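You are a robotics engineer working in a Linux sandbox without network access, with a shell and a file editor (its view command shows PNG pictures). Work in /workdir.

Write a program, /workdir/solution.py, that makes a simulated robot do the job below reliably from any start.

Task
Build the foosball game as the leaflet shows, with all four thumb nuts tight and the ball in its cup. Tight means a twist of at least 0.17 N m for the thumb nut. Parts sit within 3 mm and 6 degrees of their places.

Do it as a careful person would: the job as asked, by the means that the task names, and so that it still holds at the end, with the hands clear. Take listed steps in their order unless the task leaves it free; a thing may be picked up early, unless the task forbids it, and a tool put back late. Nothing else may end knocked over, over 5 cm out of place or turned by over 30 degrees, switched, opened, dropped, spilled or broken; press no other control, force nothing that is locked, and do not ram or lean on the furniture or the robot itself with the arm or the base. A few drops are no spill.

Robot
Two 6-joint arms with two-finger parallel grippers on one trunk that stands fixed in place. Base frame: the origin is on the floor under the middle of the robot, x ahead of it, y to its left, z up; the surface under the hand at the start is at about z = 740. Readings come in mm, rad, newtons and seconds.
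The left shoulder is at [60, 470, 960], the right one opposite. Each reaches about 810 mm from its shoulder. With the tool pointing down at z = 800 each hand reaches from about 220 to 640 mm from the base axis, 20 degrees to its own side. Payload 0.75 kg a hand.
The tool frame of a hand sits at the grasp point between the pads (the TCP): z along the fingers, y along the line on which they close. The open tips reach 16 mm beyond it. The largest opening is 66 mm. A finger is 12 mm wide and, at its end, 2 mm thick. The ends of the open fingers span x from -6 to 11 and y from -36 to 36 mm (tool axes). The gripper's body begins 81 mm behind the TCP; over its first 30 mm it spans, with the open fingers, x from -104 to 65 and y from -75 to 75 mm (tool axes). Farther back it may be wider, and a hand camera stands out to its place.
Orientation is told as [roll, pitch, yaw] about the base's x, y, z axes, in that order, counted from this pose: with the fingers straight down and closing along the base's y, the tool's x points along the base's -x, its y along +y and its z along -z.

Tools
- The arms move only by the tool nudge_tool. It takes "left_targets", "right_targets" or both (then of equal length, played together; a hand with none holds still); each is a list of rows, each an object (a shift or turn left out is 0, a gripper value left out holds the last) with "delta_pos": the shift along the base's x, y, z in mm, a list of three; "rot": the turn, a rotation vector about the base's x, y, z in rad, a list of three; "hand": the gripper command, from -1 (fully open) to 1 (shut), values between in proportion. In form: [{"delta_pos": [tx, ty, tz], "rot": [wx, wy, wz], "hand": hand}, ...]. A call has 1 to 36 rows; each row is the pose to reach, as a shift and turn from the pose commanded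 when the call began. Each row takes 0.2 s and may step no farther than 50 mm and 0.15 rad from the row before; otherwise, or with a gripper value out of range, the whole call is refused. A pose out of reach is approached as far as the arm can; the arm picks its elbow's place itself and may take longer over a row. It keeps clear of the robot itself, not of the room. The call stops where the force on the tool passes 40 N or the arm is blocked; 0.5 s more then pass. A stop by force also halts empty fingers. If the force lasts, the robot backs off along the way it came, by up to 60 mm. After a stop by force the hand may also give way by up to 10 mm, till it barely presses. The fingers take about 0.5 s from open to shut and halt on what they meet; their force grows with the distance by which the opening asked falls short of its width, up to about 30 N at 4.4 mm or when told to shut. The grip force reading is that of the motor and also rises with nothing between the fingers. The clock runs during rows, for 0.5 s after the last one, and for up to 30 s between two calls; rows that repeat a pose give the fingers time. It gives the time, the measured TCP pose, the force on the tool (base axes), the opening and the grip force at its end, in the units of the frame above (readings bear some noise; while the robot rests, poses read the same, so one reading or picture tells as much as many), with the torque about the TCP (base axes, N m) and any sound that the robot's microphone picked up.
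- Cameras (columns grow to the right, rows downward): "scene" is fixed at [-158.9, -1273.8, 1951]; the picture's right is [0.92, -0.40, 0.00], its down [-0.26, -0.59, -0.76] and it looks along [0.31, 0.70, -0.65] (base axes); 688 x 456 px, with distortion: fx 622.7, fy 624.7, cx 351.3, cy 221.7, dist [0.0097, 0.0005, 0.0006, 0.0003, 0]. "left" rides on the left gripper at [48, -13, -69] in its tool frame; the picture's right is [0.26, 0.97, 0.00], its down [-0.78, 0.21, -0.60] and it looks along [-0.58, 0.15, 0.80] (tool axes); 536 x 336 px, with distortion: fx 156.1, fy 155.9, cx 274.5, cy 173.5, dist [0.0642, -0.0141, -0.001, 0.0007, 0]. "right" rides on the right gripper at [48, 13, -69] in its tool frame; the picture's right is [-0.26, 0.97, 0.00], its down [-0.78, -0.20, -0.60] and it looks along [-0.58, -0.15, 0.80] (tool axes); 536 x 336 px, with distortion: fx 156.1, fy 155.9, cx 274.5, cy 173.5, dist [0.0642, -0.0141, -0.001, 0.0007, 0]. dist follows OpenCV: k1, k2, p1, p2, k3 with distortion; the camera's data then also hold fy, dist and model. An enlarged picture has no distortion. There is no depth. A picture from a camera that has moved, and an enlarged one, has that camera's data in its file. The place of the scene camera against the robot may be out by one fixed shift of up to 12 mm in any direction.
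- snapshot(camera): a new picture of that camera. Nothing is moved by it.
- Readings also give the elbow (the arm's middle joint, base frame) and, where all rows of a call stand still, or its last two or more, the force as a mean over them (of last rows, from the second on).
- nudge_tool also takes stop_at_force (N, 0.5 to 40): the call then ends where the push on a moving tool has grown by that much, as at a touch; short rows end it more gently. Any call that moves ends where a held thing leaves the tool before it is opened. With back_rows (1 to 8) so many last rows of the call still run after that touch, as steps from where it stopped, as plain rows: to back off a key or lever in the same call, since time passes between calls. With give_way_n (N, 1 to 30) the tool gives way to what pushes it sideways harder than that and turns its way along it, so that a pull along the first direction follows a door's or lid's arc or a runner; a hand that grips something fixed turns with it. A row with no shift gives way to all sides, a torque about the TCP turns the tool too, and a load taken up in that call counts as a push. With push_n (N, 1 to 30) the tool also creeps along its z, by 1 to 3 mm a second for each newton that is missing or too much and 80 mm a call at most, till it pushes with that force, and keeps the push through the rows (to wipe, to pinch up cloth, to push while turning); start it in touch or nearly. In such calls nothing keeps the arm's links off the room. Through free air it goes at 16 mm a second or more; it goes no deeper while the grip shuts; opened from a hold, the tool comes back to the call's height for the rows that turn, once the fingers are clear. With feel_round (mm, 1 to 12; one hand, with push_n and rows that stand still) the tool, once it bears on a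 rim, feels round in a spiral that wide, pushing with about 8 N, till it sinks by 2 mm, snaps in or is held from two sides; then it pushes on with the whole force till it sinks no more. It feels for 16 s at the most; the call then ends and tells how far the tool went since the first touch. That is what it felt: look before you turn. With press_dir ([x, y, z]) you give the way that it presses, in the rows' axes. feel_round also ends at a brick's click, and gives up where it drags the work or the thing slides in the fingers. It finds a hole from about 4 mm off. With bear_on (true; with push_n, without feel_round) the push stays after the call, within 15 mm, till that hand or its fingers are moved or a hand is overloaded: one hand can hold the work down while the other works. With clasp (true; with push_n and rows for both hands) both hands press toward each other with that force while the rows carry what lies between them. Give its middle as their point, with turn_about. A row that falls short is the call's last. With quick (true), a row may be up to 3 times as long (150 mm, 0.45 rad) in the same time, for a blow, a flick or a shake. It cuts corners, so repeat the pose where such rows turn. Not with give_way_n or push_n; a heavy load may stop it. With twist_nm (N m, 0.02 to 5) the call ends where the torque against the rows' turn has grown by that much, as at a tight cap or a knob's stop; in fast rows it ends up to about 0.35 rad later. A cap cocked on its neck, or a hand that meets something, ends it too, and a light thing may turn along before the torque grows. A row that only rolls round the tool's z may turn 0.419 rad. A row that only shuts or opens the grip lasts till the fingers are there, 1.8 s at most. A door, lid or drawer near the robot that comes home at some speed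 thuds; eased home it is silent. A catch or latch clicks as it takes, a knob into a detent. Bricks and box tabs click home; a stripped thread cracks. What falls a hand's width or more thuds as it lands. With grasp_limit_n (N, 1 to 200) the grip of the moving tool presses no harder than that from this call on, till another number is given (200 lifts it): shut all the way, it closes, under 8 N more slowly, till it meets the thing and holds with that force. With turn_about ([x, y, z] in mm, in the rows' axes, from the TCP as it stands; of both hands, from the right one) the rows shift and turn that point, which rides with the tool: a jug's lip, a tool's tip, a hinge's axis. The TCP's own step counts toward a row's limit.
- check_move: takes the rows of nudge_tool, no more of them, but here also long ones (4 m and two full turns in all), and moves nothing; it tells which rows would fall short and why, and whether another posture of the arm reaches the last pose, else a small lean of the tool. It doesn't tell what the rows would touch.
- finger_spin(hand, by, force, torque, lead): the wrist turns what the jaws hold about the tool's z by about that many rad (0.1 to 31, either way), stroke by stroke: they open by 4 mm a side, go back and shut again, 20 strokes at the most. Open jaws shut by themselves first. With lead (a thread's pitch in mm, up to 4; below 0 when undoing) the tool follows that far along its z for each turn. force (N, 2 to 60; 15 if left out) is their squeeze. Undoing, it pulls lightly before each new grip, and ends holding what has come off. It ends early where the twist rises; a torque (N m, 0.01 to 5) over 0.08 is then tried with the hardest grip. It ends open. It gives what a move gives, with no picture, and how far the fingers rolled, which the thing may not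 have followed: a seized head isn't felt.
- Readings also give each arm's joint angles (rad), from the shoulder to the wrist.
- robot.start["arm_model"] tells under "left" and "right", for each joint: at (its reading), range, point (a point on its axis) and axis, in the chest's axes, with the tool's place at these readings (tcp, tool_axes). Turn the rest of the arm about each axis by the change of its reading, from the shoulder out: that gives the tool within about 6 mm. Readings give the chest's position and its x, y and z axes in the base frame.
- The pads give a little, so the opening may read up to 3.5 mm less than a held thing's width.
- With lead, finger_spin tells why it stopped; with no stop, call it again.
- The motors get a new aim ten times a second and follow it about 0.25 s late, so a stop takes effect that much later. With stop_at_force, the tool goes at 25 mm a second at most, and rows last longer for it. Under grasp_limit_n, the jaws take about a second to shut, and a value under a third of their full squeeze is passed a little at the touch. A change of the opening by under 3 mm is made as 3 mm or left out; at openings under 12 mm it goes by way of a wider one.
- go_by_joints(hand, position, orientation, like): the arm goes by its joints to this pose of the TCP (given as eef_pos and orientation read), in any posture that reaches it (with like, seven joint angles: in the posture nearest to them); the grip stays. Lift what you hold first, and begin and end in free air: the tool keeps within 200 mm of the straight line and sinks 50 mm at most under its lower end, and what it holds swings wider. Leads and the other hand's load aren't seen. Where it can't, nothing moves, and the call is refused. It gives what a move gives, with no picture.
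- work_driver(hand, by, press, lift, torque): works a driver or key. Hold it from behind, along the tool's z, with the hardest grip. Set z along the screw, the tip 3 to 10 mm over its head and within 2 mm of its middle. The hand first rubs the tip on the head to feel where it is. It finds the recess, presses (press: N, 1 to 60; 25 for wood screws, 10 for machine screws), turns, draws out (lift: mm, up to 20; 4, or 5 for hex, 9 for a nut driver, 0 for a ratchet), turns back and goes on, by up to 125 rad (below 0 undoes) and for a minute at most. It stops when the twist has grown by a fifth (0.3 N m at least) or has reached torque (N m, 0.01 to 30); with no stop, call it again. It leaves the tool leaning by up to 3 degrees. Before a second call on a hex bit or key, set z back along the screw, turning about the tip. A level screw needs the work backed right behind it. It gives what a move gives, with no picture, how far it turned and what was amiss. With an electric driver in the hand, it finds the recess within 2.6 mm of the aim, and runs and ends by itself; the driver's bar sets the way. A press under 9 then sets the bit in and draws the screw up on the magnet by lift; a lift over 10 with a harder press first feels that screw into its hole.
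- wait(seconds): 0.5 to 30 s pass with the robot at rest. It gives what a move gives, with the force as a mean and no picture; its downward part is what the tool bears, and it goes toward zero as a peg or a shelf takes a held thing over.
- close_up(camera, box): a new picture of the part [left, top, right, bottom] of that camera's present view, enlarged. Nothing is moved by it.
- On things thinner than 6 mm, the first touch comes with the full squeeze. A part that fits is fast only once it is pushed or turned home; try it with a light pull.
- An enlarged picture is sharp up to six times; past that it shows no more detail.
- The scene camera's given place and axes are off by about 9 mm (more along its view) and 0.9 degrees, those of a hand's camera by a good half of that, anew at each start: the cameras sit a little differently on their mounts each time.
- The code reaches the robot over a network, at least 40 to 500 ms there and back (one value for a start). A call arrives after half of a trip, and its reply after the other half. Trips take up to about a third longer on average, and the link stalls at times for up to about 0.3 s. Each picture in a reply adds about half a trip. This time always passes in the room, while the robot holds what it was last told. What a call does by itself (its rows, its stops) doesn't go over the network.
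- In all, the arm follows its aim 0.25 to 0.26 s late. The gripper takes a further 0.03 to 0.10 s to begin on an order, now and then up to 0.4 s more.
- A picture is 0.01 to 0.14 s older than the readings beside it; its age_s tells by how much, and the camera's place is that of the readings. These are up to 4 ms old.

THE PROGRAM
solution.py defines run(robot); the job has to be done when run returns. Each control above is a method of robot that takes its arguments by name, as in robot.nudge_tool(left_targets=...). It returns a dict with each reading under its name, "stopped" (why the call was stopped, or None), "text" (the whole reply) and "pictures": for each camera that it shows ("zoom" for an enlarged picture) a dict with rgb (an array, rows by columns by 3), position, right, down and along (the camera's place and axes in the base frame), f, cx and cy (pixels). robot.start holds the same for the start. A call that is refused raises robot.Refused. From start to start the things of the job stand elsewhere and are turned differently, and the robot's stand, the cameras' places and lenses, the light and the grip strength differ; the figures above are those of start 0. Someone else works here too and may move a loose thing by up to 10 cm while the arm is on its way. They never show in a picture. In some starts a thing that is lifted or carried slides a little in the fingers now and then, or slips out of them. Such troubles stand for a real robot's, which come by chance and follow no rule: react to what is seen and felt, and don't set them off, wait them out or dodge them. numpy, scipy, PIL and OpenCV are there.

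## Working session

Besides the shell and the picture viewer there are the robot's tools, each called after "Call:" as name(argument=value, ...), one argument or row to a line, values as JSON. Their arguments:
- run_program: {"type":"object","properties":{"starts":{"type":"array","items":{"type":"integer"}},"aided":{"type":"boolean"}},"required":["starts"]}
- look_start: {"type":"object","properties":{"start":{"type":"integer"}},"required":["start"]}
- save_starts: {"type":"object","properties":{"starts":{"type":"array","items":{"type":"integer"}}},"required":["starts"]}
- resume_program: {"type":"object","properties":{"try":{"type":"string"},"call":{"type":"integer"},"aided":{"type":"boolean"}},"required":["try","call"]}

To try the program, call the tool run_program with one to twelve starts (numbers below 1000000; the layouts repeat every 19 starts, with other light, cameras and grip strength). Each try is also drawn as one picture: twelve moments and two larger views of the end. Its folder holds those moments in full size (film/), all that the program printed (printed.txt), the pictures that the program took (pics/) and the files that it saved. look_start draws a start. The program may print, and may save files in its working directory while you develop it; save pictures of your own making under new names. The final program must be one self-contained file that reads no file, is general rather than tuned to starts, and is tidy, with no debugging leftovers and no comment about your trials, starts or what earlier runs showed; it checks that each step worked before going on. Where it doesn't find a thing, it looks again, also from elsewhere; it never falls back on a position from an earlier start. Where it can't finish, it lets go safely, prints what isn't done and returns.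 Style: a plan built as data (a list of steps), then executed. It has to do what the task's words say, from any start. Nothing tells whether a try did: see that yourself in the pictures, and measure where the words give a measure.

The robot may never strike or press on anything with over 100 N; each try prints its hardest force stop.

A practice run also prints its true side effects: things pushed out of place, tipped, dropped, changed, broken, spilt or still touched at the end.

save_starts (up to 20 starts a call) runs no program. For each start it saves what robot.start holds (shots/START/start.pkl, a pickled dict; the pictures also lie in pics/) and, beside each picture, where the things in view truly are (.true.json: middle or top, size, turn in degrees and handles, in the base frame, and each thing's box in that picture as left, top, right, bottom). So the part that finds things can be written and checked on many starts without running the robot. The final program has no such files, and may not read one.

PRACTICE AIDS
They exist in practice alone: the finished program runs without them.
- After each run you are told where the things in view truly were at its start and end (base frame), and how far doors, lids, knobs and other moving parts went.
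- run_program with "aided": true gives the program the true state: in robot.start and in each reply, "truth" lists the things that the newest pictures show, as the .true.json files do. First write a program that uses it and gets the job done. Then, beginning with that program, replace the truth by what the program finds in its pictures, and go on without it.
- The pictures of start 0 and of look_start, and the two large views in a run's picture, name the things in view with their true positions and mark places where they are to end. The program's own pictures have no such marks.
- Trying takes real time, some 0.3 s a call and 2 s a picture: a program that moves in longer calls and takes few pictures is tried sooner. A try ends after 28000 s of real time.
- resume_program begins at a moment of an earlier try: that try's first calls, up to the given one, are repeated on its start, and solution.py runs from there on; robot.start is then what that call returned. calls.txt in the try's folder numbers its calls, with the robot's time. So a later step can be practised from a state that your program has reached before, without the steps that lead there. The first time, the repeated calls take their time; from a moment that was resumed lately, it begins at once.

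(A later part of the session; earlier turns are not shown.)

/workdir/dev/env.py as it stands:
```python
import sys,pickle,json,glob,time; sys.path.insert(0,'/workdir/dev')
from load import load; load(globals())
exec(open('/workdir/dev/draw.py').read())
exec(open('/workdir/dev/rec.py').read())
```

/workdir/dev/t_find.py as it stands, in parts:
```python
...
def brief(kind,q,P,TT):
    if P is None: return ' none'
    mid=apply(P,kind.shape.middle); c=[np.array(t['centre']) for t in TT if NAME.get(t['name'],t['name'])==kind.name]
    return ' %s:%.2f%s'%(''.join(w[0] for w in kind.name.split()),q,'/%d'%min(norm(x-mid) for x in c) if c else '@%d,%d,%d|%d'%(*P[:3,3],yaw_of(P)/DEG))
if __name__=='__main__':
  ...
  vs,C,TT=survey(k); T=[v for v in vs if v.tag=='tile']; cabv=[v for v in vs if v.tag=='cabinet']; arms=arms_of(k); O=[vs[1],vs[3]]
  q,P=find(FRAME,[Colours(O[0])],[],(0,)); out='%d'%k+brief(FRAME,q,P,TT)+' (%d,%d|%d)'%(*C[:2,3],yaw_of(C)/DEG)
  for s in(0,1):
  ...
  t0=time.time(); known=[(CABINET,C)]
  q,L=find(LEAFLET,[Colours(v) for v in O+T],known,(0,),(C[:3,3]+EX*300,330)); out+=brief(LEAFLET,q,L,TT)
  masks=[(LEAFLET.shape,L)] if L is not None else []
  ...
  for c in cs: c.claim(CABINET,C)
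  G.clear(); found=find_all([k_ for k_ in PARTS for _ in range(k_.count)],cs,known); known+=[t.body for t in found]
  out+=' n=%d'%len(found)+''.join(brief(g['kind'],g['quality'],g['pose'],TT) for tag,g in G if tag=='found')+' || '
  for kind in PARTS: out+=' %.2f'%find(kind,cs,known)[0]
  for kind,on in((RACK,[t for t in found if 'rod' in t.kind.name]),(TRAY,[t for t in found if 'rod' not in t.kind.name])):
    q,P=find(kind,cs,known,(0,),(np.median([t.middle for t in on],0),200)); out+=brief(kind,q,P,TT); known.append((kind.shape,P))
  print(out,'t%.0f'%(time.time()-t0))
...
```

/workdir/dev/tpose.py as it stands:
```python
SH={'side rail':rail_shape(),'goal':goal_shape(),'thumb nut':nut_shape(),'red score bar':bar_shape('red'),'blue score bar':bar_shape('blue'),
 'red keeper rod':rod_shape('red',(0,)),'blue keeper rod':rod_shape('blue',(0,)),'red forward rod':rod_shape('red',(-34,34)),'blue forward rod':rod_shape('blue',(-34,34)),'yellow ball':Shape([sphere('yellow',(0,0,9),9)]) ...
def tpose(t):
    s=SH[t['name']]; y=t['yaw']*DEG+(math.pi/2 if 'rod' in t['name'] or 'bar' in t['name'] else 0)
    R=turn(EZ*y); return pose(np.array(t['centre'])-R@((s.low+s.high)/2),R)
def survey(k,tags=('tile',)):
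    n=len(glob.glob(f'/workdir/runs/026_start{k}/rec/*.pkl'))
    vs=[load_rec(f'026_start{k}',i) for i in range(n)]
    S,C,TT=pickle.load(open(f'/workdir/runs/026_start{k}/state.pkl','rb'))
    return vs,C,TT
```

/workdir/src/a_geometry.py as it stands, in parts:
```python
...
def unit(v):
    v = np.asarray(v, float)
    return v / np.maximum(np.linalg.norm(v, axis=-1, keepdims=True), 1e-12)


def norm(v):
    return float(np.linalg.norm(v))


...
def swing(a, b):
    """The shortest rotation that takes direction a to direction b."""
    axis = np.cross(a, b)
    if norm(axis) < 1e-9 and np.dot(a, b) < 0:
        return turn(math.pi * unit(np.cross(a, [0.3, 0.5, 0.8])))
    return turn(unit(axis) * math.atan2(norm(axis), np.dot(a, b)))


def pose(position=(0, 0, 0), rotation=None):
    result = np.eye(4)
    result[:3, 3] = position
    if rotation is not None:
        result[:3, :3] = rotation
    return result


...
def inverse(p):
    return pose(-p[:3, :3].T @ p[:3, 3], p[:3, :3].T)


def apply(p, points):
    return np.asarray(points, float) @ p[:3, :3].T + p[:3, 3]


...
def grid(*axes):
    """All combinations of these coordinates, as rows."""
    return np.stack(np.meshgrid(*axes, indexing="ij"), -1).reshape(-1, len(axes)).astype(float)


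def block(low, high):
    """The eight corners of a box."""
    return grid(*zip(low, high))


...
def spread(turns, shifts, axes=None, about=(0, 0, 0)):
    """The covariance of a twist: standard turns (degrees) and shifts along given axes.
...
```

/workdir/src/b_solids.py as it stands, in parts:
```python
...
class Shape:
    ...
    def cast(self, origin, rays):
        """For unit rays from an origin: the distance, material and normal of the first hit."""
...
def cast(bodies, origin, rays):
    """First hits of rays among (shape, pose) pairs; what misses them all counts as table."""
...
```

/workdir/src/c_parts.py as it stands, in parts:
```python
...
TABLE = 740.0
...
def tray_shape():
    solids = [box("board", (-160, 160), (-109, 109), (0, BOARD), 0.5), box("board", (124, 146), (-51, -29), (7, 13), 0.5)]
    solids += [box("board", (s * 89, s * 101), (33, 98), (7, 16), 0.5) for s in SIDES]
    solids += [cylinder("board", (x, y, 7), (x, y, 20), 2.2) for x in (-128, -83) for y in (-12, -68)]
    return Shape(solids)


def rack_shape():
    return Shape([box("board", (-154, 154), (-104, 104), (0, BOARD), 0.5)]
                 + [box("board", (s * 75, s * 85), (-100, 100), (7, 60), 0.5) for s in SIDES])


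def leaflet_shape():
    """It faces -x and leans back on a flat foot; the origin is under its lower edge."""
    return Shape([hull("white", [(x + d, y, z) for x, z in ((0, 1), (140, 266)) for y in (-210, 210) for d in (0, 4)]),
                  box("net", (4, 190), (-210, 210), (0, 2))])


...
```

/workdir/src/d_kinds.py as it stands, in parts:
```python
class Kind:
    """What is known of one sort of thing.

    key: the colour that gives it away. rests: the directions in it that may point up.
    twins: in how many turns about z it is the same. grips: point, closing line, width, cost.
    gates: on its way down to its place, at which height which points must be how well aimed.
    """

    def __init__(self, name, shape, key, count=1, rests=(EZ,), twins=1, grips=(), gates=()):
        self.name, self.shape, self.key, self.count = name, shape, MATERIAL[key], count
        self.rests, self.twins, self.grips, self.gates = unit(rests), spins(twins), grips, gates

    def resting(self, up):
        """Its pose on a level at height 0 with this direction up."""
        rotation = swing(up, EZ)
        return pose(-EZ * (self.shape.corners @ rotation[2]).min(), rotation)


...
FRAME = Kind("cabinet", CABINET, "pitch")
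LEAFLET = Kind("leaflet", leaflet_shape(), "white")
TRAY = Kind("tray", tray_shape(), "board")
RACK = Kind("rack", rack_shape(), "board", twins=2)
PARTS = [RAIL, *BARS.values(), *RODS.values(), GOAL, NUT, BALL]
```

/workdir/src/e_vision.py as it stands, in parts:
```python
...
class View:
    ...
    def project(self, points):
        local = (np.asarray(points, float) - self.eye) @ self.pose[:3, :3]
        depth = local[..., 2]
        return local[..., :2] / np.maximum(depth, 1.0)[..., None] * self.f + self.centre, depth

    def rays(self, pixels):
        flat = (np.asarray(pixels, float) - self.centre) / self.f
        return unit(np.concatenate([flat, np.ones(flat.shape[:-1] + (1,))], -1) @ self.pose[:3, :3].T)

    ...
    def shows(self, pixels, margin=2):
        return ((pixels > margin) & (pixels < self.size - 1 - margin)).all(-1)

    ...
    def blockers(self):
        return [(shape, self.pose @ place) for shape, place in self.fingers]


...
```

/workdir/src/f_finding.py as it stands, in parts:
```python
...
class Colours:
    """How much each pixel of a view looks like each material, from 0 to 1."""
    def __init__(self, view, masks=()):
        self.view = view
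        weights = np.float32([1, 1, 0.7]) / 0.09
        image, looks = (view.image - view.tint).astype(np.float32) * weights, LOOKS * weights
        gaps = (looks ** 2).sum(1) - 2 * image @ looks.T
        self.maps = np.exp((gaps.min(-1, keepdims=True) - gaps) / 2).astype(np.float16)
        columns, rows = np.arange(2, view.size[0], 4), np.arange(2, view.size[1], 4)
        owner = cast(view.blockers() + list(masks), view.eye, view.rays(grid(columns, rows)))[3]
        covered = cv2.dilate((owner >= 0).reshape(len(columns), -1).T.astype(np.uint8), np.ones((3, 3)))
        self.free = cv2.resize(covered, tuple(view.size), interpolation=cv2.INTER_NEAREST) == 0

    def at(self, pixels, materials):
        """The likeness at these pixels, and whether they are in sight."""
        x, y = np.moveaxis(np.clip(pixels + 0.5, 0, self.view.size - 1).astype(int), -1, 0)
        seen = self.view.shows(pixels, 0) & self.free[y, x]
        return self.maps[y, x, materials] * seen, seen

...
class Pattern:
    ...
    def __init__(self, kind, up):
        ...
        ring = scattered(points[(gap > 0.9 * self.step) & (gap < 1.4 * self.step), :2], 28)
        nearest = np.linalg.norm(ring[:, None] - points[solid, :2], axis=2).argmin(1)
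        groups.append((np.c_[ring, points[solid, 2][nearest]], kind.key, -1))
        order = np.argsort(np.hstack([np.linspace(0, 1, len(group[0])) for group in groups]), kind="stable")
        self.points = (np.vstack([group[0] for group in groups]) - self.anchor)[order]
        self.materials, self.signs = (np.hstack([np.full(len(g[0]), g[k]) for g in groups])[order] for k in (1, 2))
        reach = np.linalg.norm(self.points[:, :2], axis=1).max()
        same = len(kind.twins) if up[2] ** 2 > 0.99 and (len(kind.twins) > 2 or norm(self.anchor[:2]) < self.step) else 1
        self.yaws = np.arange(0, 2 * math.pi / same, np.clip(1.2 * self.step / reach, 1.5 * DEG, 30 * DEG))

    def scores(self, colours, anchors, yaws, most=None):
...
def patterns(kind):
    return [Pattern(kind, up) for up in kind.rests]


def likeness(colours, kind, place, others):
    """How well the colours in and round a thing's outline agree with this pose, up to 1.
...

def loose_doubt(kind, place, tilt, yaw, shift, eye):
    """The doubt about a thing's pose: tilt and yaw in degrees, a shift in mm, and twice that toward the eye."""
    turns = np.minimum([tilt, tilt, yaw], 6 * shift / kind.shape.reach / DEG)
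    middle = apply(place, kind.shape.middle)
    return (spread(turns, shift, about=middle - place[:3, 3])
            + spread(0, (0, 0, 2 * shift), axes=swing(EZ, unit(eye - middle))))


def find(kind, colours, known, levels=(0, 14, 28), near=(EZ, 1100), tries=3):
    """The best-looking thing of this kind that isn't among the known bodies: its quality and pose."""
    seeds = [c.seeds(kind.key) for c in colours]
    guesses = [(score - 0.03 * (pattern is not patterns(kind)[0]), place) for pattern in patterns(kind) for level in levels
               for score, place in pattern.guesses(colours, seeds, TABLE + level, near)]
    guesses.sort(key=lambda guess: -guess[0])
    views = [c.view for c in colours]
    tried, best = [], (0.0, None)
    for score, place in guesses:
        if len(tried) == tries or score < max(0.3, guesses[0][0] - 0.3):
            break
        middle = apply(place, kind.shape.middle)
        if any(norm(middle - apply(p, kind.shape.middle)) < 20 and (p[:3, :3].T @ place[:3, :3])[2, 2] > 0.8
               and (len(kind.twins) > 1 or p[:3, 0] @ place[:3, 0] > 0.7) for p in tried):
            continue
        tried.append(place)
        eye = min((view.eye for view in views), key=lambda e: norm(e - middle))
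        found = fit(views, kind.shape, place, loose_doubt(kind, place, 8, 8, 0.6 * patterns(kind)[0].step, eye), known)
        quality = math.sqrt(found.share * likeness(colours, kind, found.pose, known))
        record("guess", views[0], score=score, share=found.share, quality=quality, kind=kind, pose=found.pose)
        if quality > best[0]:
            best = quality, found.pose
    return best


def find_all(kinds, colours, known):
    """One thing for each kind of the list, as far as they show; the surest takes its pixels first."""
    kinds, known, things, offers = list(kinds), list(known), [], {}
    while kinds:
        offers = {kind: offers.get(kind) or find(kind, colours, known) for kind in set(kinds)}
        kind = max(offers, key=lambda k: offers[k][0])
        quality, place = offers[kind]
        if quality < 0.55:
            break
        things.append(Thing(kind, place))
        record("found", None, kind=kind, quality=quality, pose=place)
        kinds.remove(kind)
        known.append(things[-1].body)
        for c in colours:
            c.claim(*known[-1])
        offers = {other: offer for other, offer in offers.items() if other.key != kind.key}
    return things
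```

View /tmp/m.png

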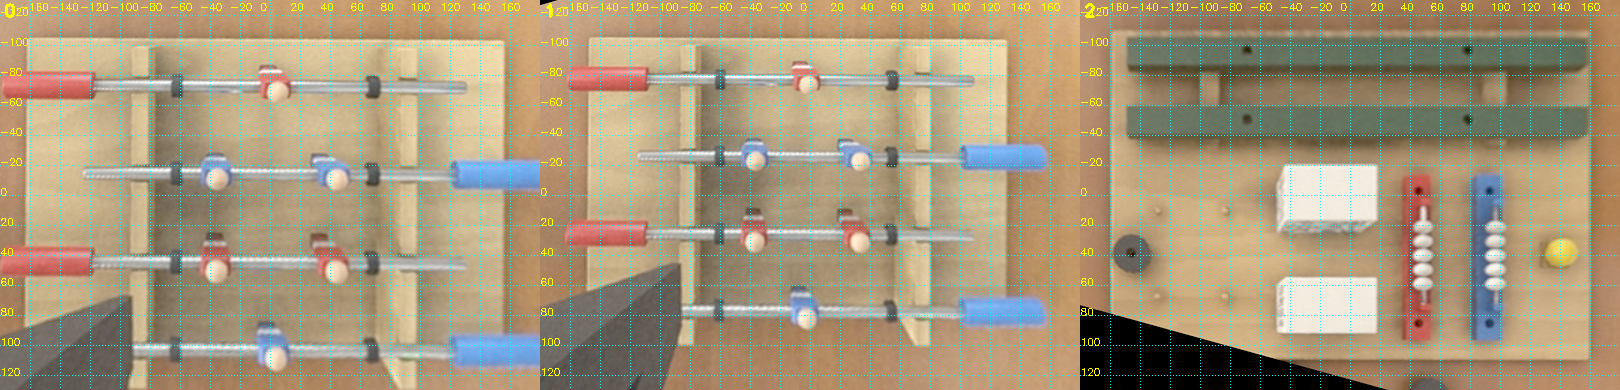

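```bash
cd /workdir; python3 - <<'E'
p='/workdir/src/c_parts.py'; s=open(p).read()
s=s.replace('(-154, 154), (-104, 104)','(-160, 160), (-108, 108)').replace('(s * 75, s * 85), (-100, 100), (7, 60)','(s * 71, s * 81), (-100, 100), (7, 61)')
open(p,'w').write(s)
p='/workdir/src/f_finding.py'; s=open(p).read()
a=s.index('def loose_doubt'); b=s.index('def find_all')
s=s[:a]+'''def loose_doubt(kind, place, angle, shift, eye):
    """The doubt about a thing's pose: an angle in degrees, a shift in mm, and twice that toward the eye."""
    middle = apply(place, kind.shape.middle)
    return (spread(min(angle, 2.5 * shift / kind.shape.reach / DEG), shift, about=middle - place[:3, 3])
            + spread(0, (0, 0, 2 * shift), axes=swing(EZ, unit(eye - middle))))


def best_sight(colours, kind, place):
    """The view that shows most of a thing, from the nearest."""
    points = apply(place, kind.shape.middle + 0.9 * (block(kind.shape.low, kind.shape.high) - kind.shape.middle))
    return max(colours, key=lambda c: c.at(c.view.project(points)[0], 0)[1].mean() - norm(c.view.eye - place[:3, 3]) / 900)


def find(kind, colours, known, near, levels=(0, 14, 28), flat=False, tries=4):
    """The best-looking thing of this kind that isn't among the known bodies: its quality and pose.

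    `near` is a point and a radius. A flat thing is large and stands level on the table.
    """
    seeds = [c.seeds(kind.key) for c in colours]
    guesses = [(score - 0.03 * (pattern is not patterns(kind)[0]), place) for pattern in patterns(kind)
               for level in ((0,) if flat else levels) for score, place in pattern.guesses(colours, seeds, TABLE + level, near)]
    guesses.sort(key=lambda guess: -guess[0])
    tried, best = [], (0.0, None)
    for score, place in guesses:
        if len(tried) == tries or score < max(0.3, guesses[0][0] - 0.3):
            break
        middle = apply(place, kind.shape.middle)
        if any(norm(middle - apply(p, kind.shape.middle)) < 20 and p[2, :3] @ place[2, :3] > 0.8
               and (len(kind.twins) > 1 and p[2, 2] > 0.9 or p[:3, 0] @ place[:3, 0] > 0.7) for p in tried):
            continue
        tried.append(place)
        used = colours if flat else [best_sight(colours, kind, place)]
        doubt = (spread((0.4, 0.4, 3), (12, 20, 2), place) if flat
                 else loose_doubt(kind, place, 8, 0.7 * patterns(kind)[0].step, used[0].view.eye))
        found = fit([c.view for c in used], kind.shape, place, doubt, known)
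        quality = math.sqrt(found.share * likeness(used, kind, found.pose, known))
        if quality > best[0]:
            best = quality, found.pose
    return best


'''+s[b:]
s=s.replace("def find_all(kinds, colours, known):","def find_all(kinds, colours, known, near):").replace("find(kind, colours, known) for","find(kind, colours, known, near) for")
s=s.replace('''        owner = cast(view.blockers() + list(masks), view.eye, view.rays(grid(columns, rows)))[3]
        covered = cv2.dilate((owner >= 0).reshape(len(columns), -1).T.astype(np.uint8), np.ones((3, 3)))
''','''        rays = view.rays(grid(columns, rows))
        covered = (cast(view.blockers() + list(masks), view.eye, rays)[3] >= 0) | (rays[:, 2] > -0.45)
        covered = cv2.dilate(covered.reshape(len(columns), -1).T.astype(np.uint8), np.ones((3, 3)))
''')
open(p,'w').write(s)
p='/workdir/dev/t_find.py'; s=open(p).read()
s=s.replace("find(FRAME,[Colours(O[0])],[],(0,))","find(FRAME,[Colours(O[0])],[],(EX*500,400),(0,))").replace("known,(0,),(C[:3,3]+EX*300,330))","known,(C[:3,3]+EX*300,330),flat=True)")
s=s.replace("range(k_.count)],cs,known)","range(k_.count)],cs,known,(C[:3,3],620))").replace("find(kind,cs,known)[0]","find(kind,cs,known,(C[:3,3],620))[0]").replace("known,(0,),(np.median([t.middle for t in on],0),200))","known,(np.median([t.middle for t in on],0),160),flat=True)")
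open(p,'w').write(s)
E
export OMP_NUM_THREADS=1; python3 dev/t_find.py 0,1,3,9 & python3 dev/t_find.py 4,6,10,12 /tmp/m2.png; wait
```

```text
4 c:0.83@481,-51,734|165 (482,-64|170) l:0.81@708,4,741|2 n=15 tn:0.96/1 g:0.96/8 tn:0.95/5 tn:0.96/1 g:0.93/6 b:0.92/11 tn:0.89/1 r:0.87/3 r:0.82/3 rkr:0.79/0 bsb:0.78/1 rsb:0.77/2 bkr:0.72/3 rfr:0.70/3 bfr:0.67/1 ||  0.00 0.00 0.00 0.00 0.00 0.00 0.00 0.14 0.53 0.00 r:0.72@442,284,739|-179 t:0.57@328,-330,742|0 t36
6 c:0.81@444,59,723|7 (437,65|7) l:0.71@656,58,741|-2 n=15 tn:0.97/9 tn:0.95/3 tn:0.93/3 r:0.92/4 g:0.91/12 tn:0.90/7 r:0.88/12 b:0.84/16 rkr:0.77/2 g:0.75/27 bkr:0.74/2 bfr:0.73/2 bsb:0.68/1 rfr:0.67/3 rsb:0.61/4 ||  0.00 0.00 0.00 0.00 0.00 0.00 0.00 0.00 0.58 0.00 r:0.66@379,349,739|-5 t:0.71@400,-282,741|-179 t37
10 c:0.83@548,-70,747|-89 (548,-64|-87) l:0.20@806,-137,739|119 n=15 tn:0.92/5 tn:0.93/1 tn:0.92/1 b:0.91/5 g:0.90/12 r:0.88/2 g:0.84/9 r:0.84/4 tn:0.82/4 rkr:0.75/5 bfr:0.73/3 bkr:0.72/4 bsb:0.69/3 rfr:0.69/5 rsb:0.61/7 ||  0.03 0.00 0.12 0.00 0.00 0.12 0.13 0.49 0.42 0.00 r:0.41@484,258,743|86 t:0.84@500,-379,740|0 t35
12 c:0.80@552,124,724|-10 (575,122|-10) l:0.39@805,55,740|0 n=15 tn:0.97/9 tn:0.95/5 tn:0.94/3 tn:0.93/7 g:0.93/11 b:0.90/8 g:0.86/12 r:0.86/3 r:0.84/23 bkr:0.79/7 rkr:0.77/8 rfr:0.76/6 bfr:0.73/7 bsb:0.69/4 rsb:0.69/4 ||  0.00 0.00 0.00 0.00 0.00 0.00 0.00 0.73 0.58 0.00 r:0.72@558,478,739|179 t:0.80@558,-174,740|0 t33
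0 c:0.80@444,-17,730|-179 (445,-21|-179) l:0.74@656,-57,741|-3 n=15 tn:0.93/2 tn:0.94/10 r:0.92/3 r:0.92/3 g:0.92/11 b:0.91/8 tn:0.91/14 tn:0.95/4 g:0.87/7 bsb:0.76/1 rsb:0.75/2 rkr:0.74/3 bkr:0.70/3 rfr:0.67/2 bfr:0.66/3 ||  0.30 0.00 0.00 0.00 0.00 0.00 0.00 0.27 0.33 0.00 r:0.73@391,300,739|0 t:0.86@398,-331,739|0 t35
1 c:0.84@466,-1,742|-16 (467,16|-15) l:0.71@681,37,739|1 n=15 tn:0.94/7 tn:0.93/8 tn:0.92/13 g:0.91/11 g:0.90/13 b:0.90/12 r:0.89/4 r:0.89/5 rkr:0.79/6 bfr:0.76/3 rfr:0.75/5 bkr:0.75/4 tn:0.75/2 bsb:0.75/3 rsb:0.69/3 ||  0.00 0.00 0.00 0.00 0.00 0.00 0.00 0.00 0.53 0.00 r:0.72@466,358,739|-1 t:0.87@448,-279,739|179 t35
3 c:0.84@458,-63,741|9 (476,-47|6) l:0.37@779,-63,735|-179 n=15 tn:0.96/12 b:0.92/13 tn:0.92/32 tn:0.91/10 tn:0.96/12 r:0.86/11 r:0.80/10 bsb:0.79/11 g:0.77/13 rsb:0.76/10 g:0.76/682 rkr:0.73/4 bfr:0.70/9 rfr:0.70/6 bkr:0.69/9 ||  0.00 0.00 0.00 0.00 0.00 0.00 0.00 0.65 0.51 0.83 r:0.73@454,303,738|18 t:0.76@460,-328,739|0 t41
9 c:0.74@569,-96,738|170 (600,-80|173) l:0.73@806,-29,738|0 n=15 tn:0.92/9 tn:0.94/5 rfr:0.91/218 tn:0.88/17 g:0.87/9 g:0.85/8 b:0.83/17 r:0.77/13 r:0.79/16 tn:0.77/22 rkr:0.76/6 bkr:0.69/4 bfr:0.64/7 rsb:0.61/3 bsb:0.58/3 ||  0.00 0.00 0.00 0.41 0.47 0.00 0.00 0.49 0.35 0.00 r:0.65@561,321,739|2 t:0.78@547,-332,740|0 t37
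```

```bash
cd /workdir; python3 - <<'E'
p='/workdir/src/f_finding.py'; s=open(p).read()
a=s.index('def best_sight'); b=s.index('def find(')
s=s[:a]+'''def in_sight(colours, kind, place):
    """The share of a thing that at least one of the views shows."""
    points = apply(place @ inverse(patterns(kind)[0].rest), patterns(kind)[0].points + patterns(kind)[0].anchor)
    return np.any([c.at(c.view.project(points)[0], 0)[1] for c in colours], axis=0).mean()


'''+s[b:]
s=s.replace('''        used = colours if flat else [best_sight(colours, kind, place)]
''','''        eye = min((c.view.eye for c in colours), key=lambda e: norm(e - middle))
''').replace("used[0].view.eye))","eye))").replace("for c in used]","for c in colours]")
s=s.replace("quality = math.sqrt(found.share * likeness(used, kind, found.pose, known))","quality = math.sqrt(found.share * likeness(colours, kind, found.pose, known))\n        quality *= min(1.0, in_sight(colours, kind, found.pose) / (0.4 if flat else 0.8))")
open(p,'w').write(s)
p='/workdir/dev/t_find.py'; s=open(p).read()
s=s.replace("for kind in PARTS: out+=' %.2f'%find(kind,cs,known,(C[:3,3],620))[0]","for kind in (GOAL,NUT,BALL):\n    q,P=find(kind,cs,known,(C[:3,3],620)); out+=' %.2f'%q+('@%d,%d'%tuple(P[:2,3]) if q>.4 else '')")
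s=s.replace("'/%d'%min(norm(x-mid) for x in c) if c","'/%d'%min(norm(x-mid) for x in c)+('@%d,%d'%tuple(mid[:2]) if min(norm(x-mid) for x in c)>25 else '') if c")
open(p,'w').write(s)
E
export OMP_NUM_THREADS=1; python3 dev/t_find.py 3,9 & python3 dev/t_find.py 10,12 /tmp/m2.png; wait
```

```text
10 c:0.83@548,-70,747|-89 (548,-64|-87) l:0.20@806,-137,739|119 n=15 tn:0.92/1 tn:0.91/3 tn:0.89/1 b:0.86/2 r:0.85/3 g:0.84/4 g:0.84/5 r:0.83/3 tn:0.76/3 bfr:0.72/3 rkr:0.71/4 bkr:0.71/4 rfr:0.65/4 bsb:0.63/1 rsb:0.61/7 ||  0.72@746,-337 0.42@213,-215 0.00 r:0.40@484,258,743|86 t:0.86@500,-379,740|0 t34
12 c:0.57@552,124,724|-10 (575,122|-10) l:0.39@805,55,740|0 n=15 tn:0.93/5 tn:0.94/3 tn:0.92/5 tn:0.93/7 b:0.88/7 g:0.87/4 g:0.85/3 r:0.82/3 r:0.82/5 rkr:0.78/9 bkr:0.72/5 bfr:0.71/8 rfr:0.67/4 rsb:0.65/4 bsb:0.63/4 ||  0.62@888,296 0.48@337,-247 0.00 r:0.72@556,478,738|179 t:0.82@558,-174,740|0 t33
3 c:0.84@458,-63,741|9 (476,-47|6) l:0.37@779,-63,735|-179 n=15 tn:0.93/10 tn:0.92/32@335,-456 b:0.92/11 tn:0.91/11 tn:0.95/12 r:0.88/10 r:0.85/10 g:0.76/682@774,150 g:0.75/11 bsb:0.74/11 rkr:0.73/4 bfr:0.70/9 rfr:0.68/6 bkr:0.67/10 rsb:0.66/11 ||  0.65@835,86 0.55@353,-263 0.48@913,-204 r:0.72@454,303,738|18 t:0.77@460,-328,740|0 t41
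9 c:0.74@569,-96,738|170 (600,-80|173) l:0.73@806,-29,738|0 n=15 tn:0.93/4 tn:0.94/3 g:0.85/3 tn:0.84/5 g:0.83/5 b:0.83/7 r:0.81/3 rkr:0.78/6 tn:0.76/4 bfr:0.67/6 bkr:0.66/4 rfr:0.64/3 r:0.62/3 bsb:0.58/5 rsb:0.57/3 ||  0.50@635,399 0.35 0.00 r:0.65@561,321,739|2 t:0.88@547,-332,740|0 t35
```

View /tmp/m.png

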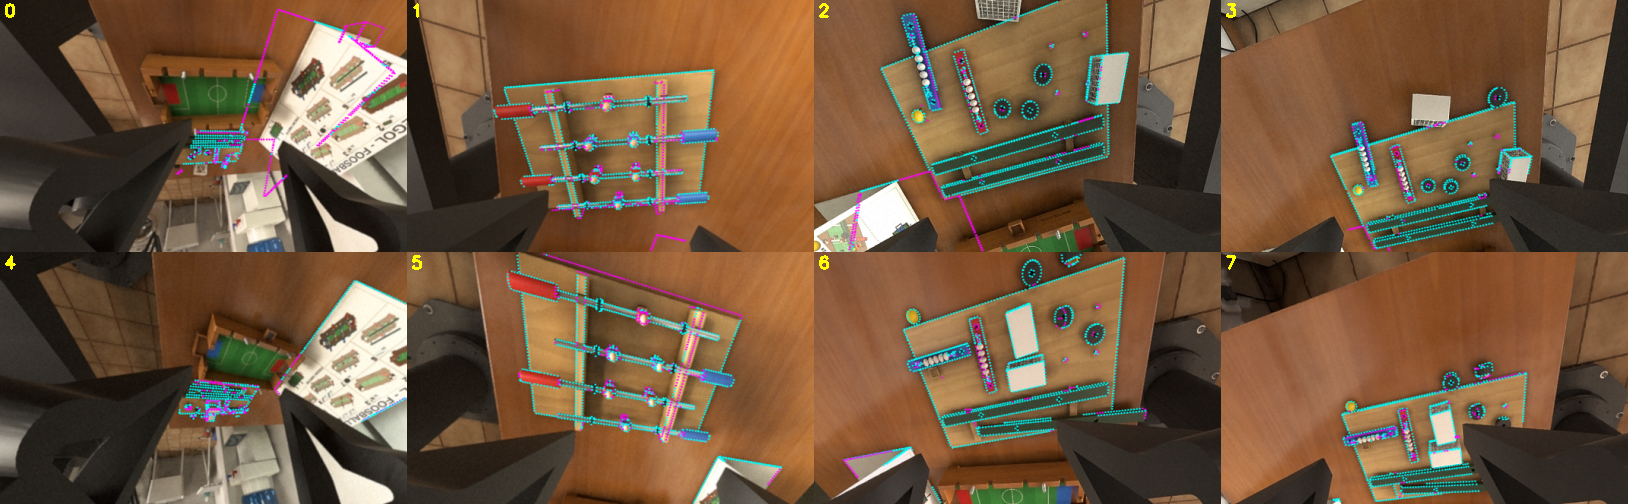

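```bash
cd /workdir; python3 - <<'E'
p='/workdir/src/f_finding.py'; s=open(p).read()
s=s.replace('''        self.yaws = np.arange(0, 2 * math.pi / same, np.clip(1.2 * self.step / reach, 1.5 * DEG, 30 * DEG))
''','''        most = 40 * DEG if kind.square else math.pi / same
        self.yaws = np.arange(-most, most, np.clip(1.2 * self.step / reach, 1.5 * DEG, 30 * DEG))
''')
s=s.replace("levels=(0, 14, 28), flat=False, tries=4","levels=(0, 14, 28), tries=4").replace("`near` is a point and a radius. A flat thing is large and stands level on the table.","`near` is a point and a radius.")
s=s.replace("if flat else","if kind.square else").replace("place) if flat\n","place) if kind.square\n")
open(p,'w').write(s)
p='/workdir/src/d_kinds.py'; s=open(p).read()
s=s.replace("grips=(), gates=()):","grips=(), gates=(), square=False):").replace("self.key, self.count = name, shape, MATERIAL[key], count","self.key, self.count, self.square = name, shape, MATERIAL[key], count, square")
s=s.replace("must be how well aimed.\n","must be how well aimed.\n    square: it is large and stands level on the table, about square to the robot.\n")
s=s.replace('leaflet_shape(), "white")','leaflet_shape(), "white", square=True)').replace('tray_shape(), "board")','tray_shape(), "board", square=True)').replace('"board", twins=2)','"board", square=True)')
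open(p,'w').write(s)
p='/workdir/dev/t_find.py'; s=open(p).read()
s=s.replace(",flat=True","")
open(p,'w').write(s)
E
export OMP_NUM_THREADS=1; python3 dev/t_find.py 0,1,3,9 & python3 dev/t_find.py 4,6,10,12 /tmp/m2.png; wait
```

```text
4 c:0.83@481,-51,734|165 (482,-64|170) l:0.81@708,4,741|2 n=14 tn:0.93/2 tn:0.95/5 g:0.90/6 tn:0.90/2 g:0.89/3 tn:0.87/23 r:0.85/2 b:0.85/2 rkr:0.78/3 r:0.76/9 rsb:0.72/2 bkr:0.71/3 rfr:0.70/2 bsb:0.69/1 ||  0.19 0.38 0.00 r:0.71@442,284,739|0 t:0.84@451,-329,740|0 t36
6 c:0.81@444,59,723|7 (437,65|7) l:0.71@657,58,741|-2 n=14 tn:0.95/2 tn:0.93/3 r:0.91/7 tn:0.88/6 r:0.87/7 b:0.86/6 tn:0.84/7 g:0.83/19 g:0.79/9 bfr:0.75/4 rkr:0.75/4 bkr:0.72/3 bsb:0.66/7 rfr:0.63/5 ||  0.00 0.54@182,232 0.00 r:0.66@382,349,739|-5 t:0.74@400,-283,740|0 t42
10 c:0.83@548,-70,747|-89 (548,-64|-87) l:0.73@757,-143,739|-2 n=15 tn:0.89/2 tn:0.94/6 tn:0.88/1 b:0.86/2 r:0.85/3 g:0.84/5 g:0.84/5 r:0.83/3 tn:0.77/3 bfr:0.72/3 rkr:0.71/4 bkr:0.71/4 rfr:0.65/4 bsb:0.63/1 rsb:0.61/7 ||  0.00 0.51@213,-215 0.00 r:0.60@491,254,740|-3 t:0.86@500,-379,740|0 t37
12 c:0.57@552,124,725|-10 (575,122|-10) l:0.71@808,91,738|0 n=15 tn:0.93/3 tn:0.93/14 tn:0.93/5 tn:0.93/5 b:0.88/5 g:0.87/3 g:0.85/3 r:0.82/5 r:0.82/3 rkr:0.78/9 bkr:0.72/5 bfr:0.71/8 rfr:0.67/4 rsb:0.65/4 bsb:0.63/5 ||  0.24 0.32 0.00 r:0.72@556,478,738|0 t:0.82@558,-174,740|0 t35
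0 c:0.80@444,-17,730|-179 (445,-21|-179) l:0.74@656,-58,741|-3 n=15 tn:0.91/10 tn:0.91/3 tn:0.90/2 tn:0.89/2 g:0.89/3 b:0.88/2 r:0.88/2 r:0.87/2 g:0.87/2 rkr:0.68/4 bfr:0.66/3 bkr:0.66/3 rfr:0.65/2 bsb:0.64/2 rsb:0.62/1 ||  0.36 0.45@206,184 0.00 r:0.72@391,300,739|0 t:0.89@398,-331,739|0 t35
1 c:0.85@466,-1,742|-16 (467,16|-15) l:0.71@680,38,740|1 n=15 tn:0.88/5 b:0.87/4 r:0.86/4 r:0.86/4 g:0.85/1 g:0.83/2 tn:0.81/4 tn:0.82/1 bfr:0.76/3 rkr:0.73/5 bkr:0.73/4 rfr:0.68/5 tn:0.67/5 bsb:0.65/2 rsb:0.56/3 ||  0.00 0.52@241,233 0.00 r:0.71@466,358,739|-1 t:0.87@448,-279,739|0 t40
3 c:0.84@458,-63,741|9 (476,-47|6) l:0.75@691,-63,740|0 n=15 b:0.91/11 tn:0.91/11 tn:0.91/10 tn:0.91/31@335,-456 tn:0.90/13 r:0.88/10 r:0.83/9 g:0.75/11 bsb:0.74/11 rkr:0.73/4 bfr:0.70/9 rfr:0.68/6 bkr:0.67/10 rsb:0.66/11 g:0.60/13 ||  0.30 0.43@347,-271 0.00 r:0.72@454,303,738|18 t:0.84@460,-328,739|0 t45
9 c:0.74@569,-96,738|170 (600,-80|173) l:0.73@806,-29,738|0 n=15 tn:0.93/4 tn:0.93/4 tn:0.93/2 g:0.85/3 b:0.84/6 g:0.83/5 r:0.81/3 rkr:0.78/6 tn:0.71/6 bfr:0.67/6 bkr:0.66/4 rfr:0.64/3 r:0.59/3 bsb:0.58/5 rsb:0.56/3 ||  0.38 0.42@340,-344 0.00 r:0.66@561,319,738|2 t:0.88@547,-332,740|0 t38
```

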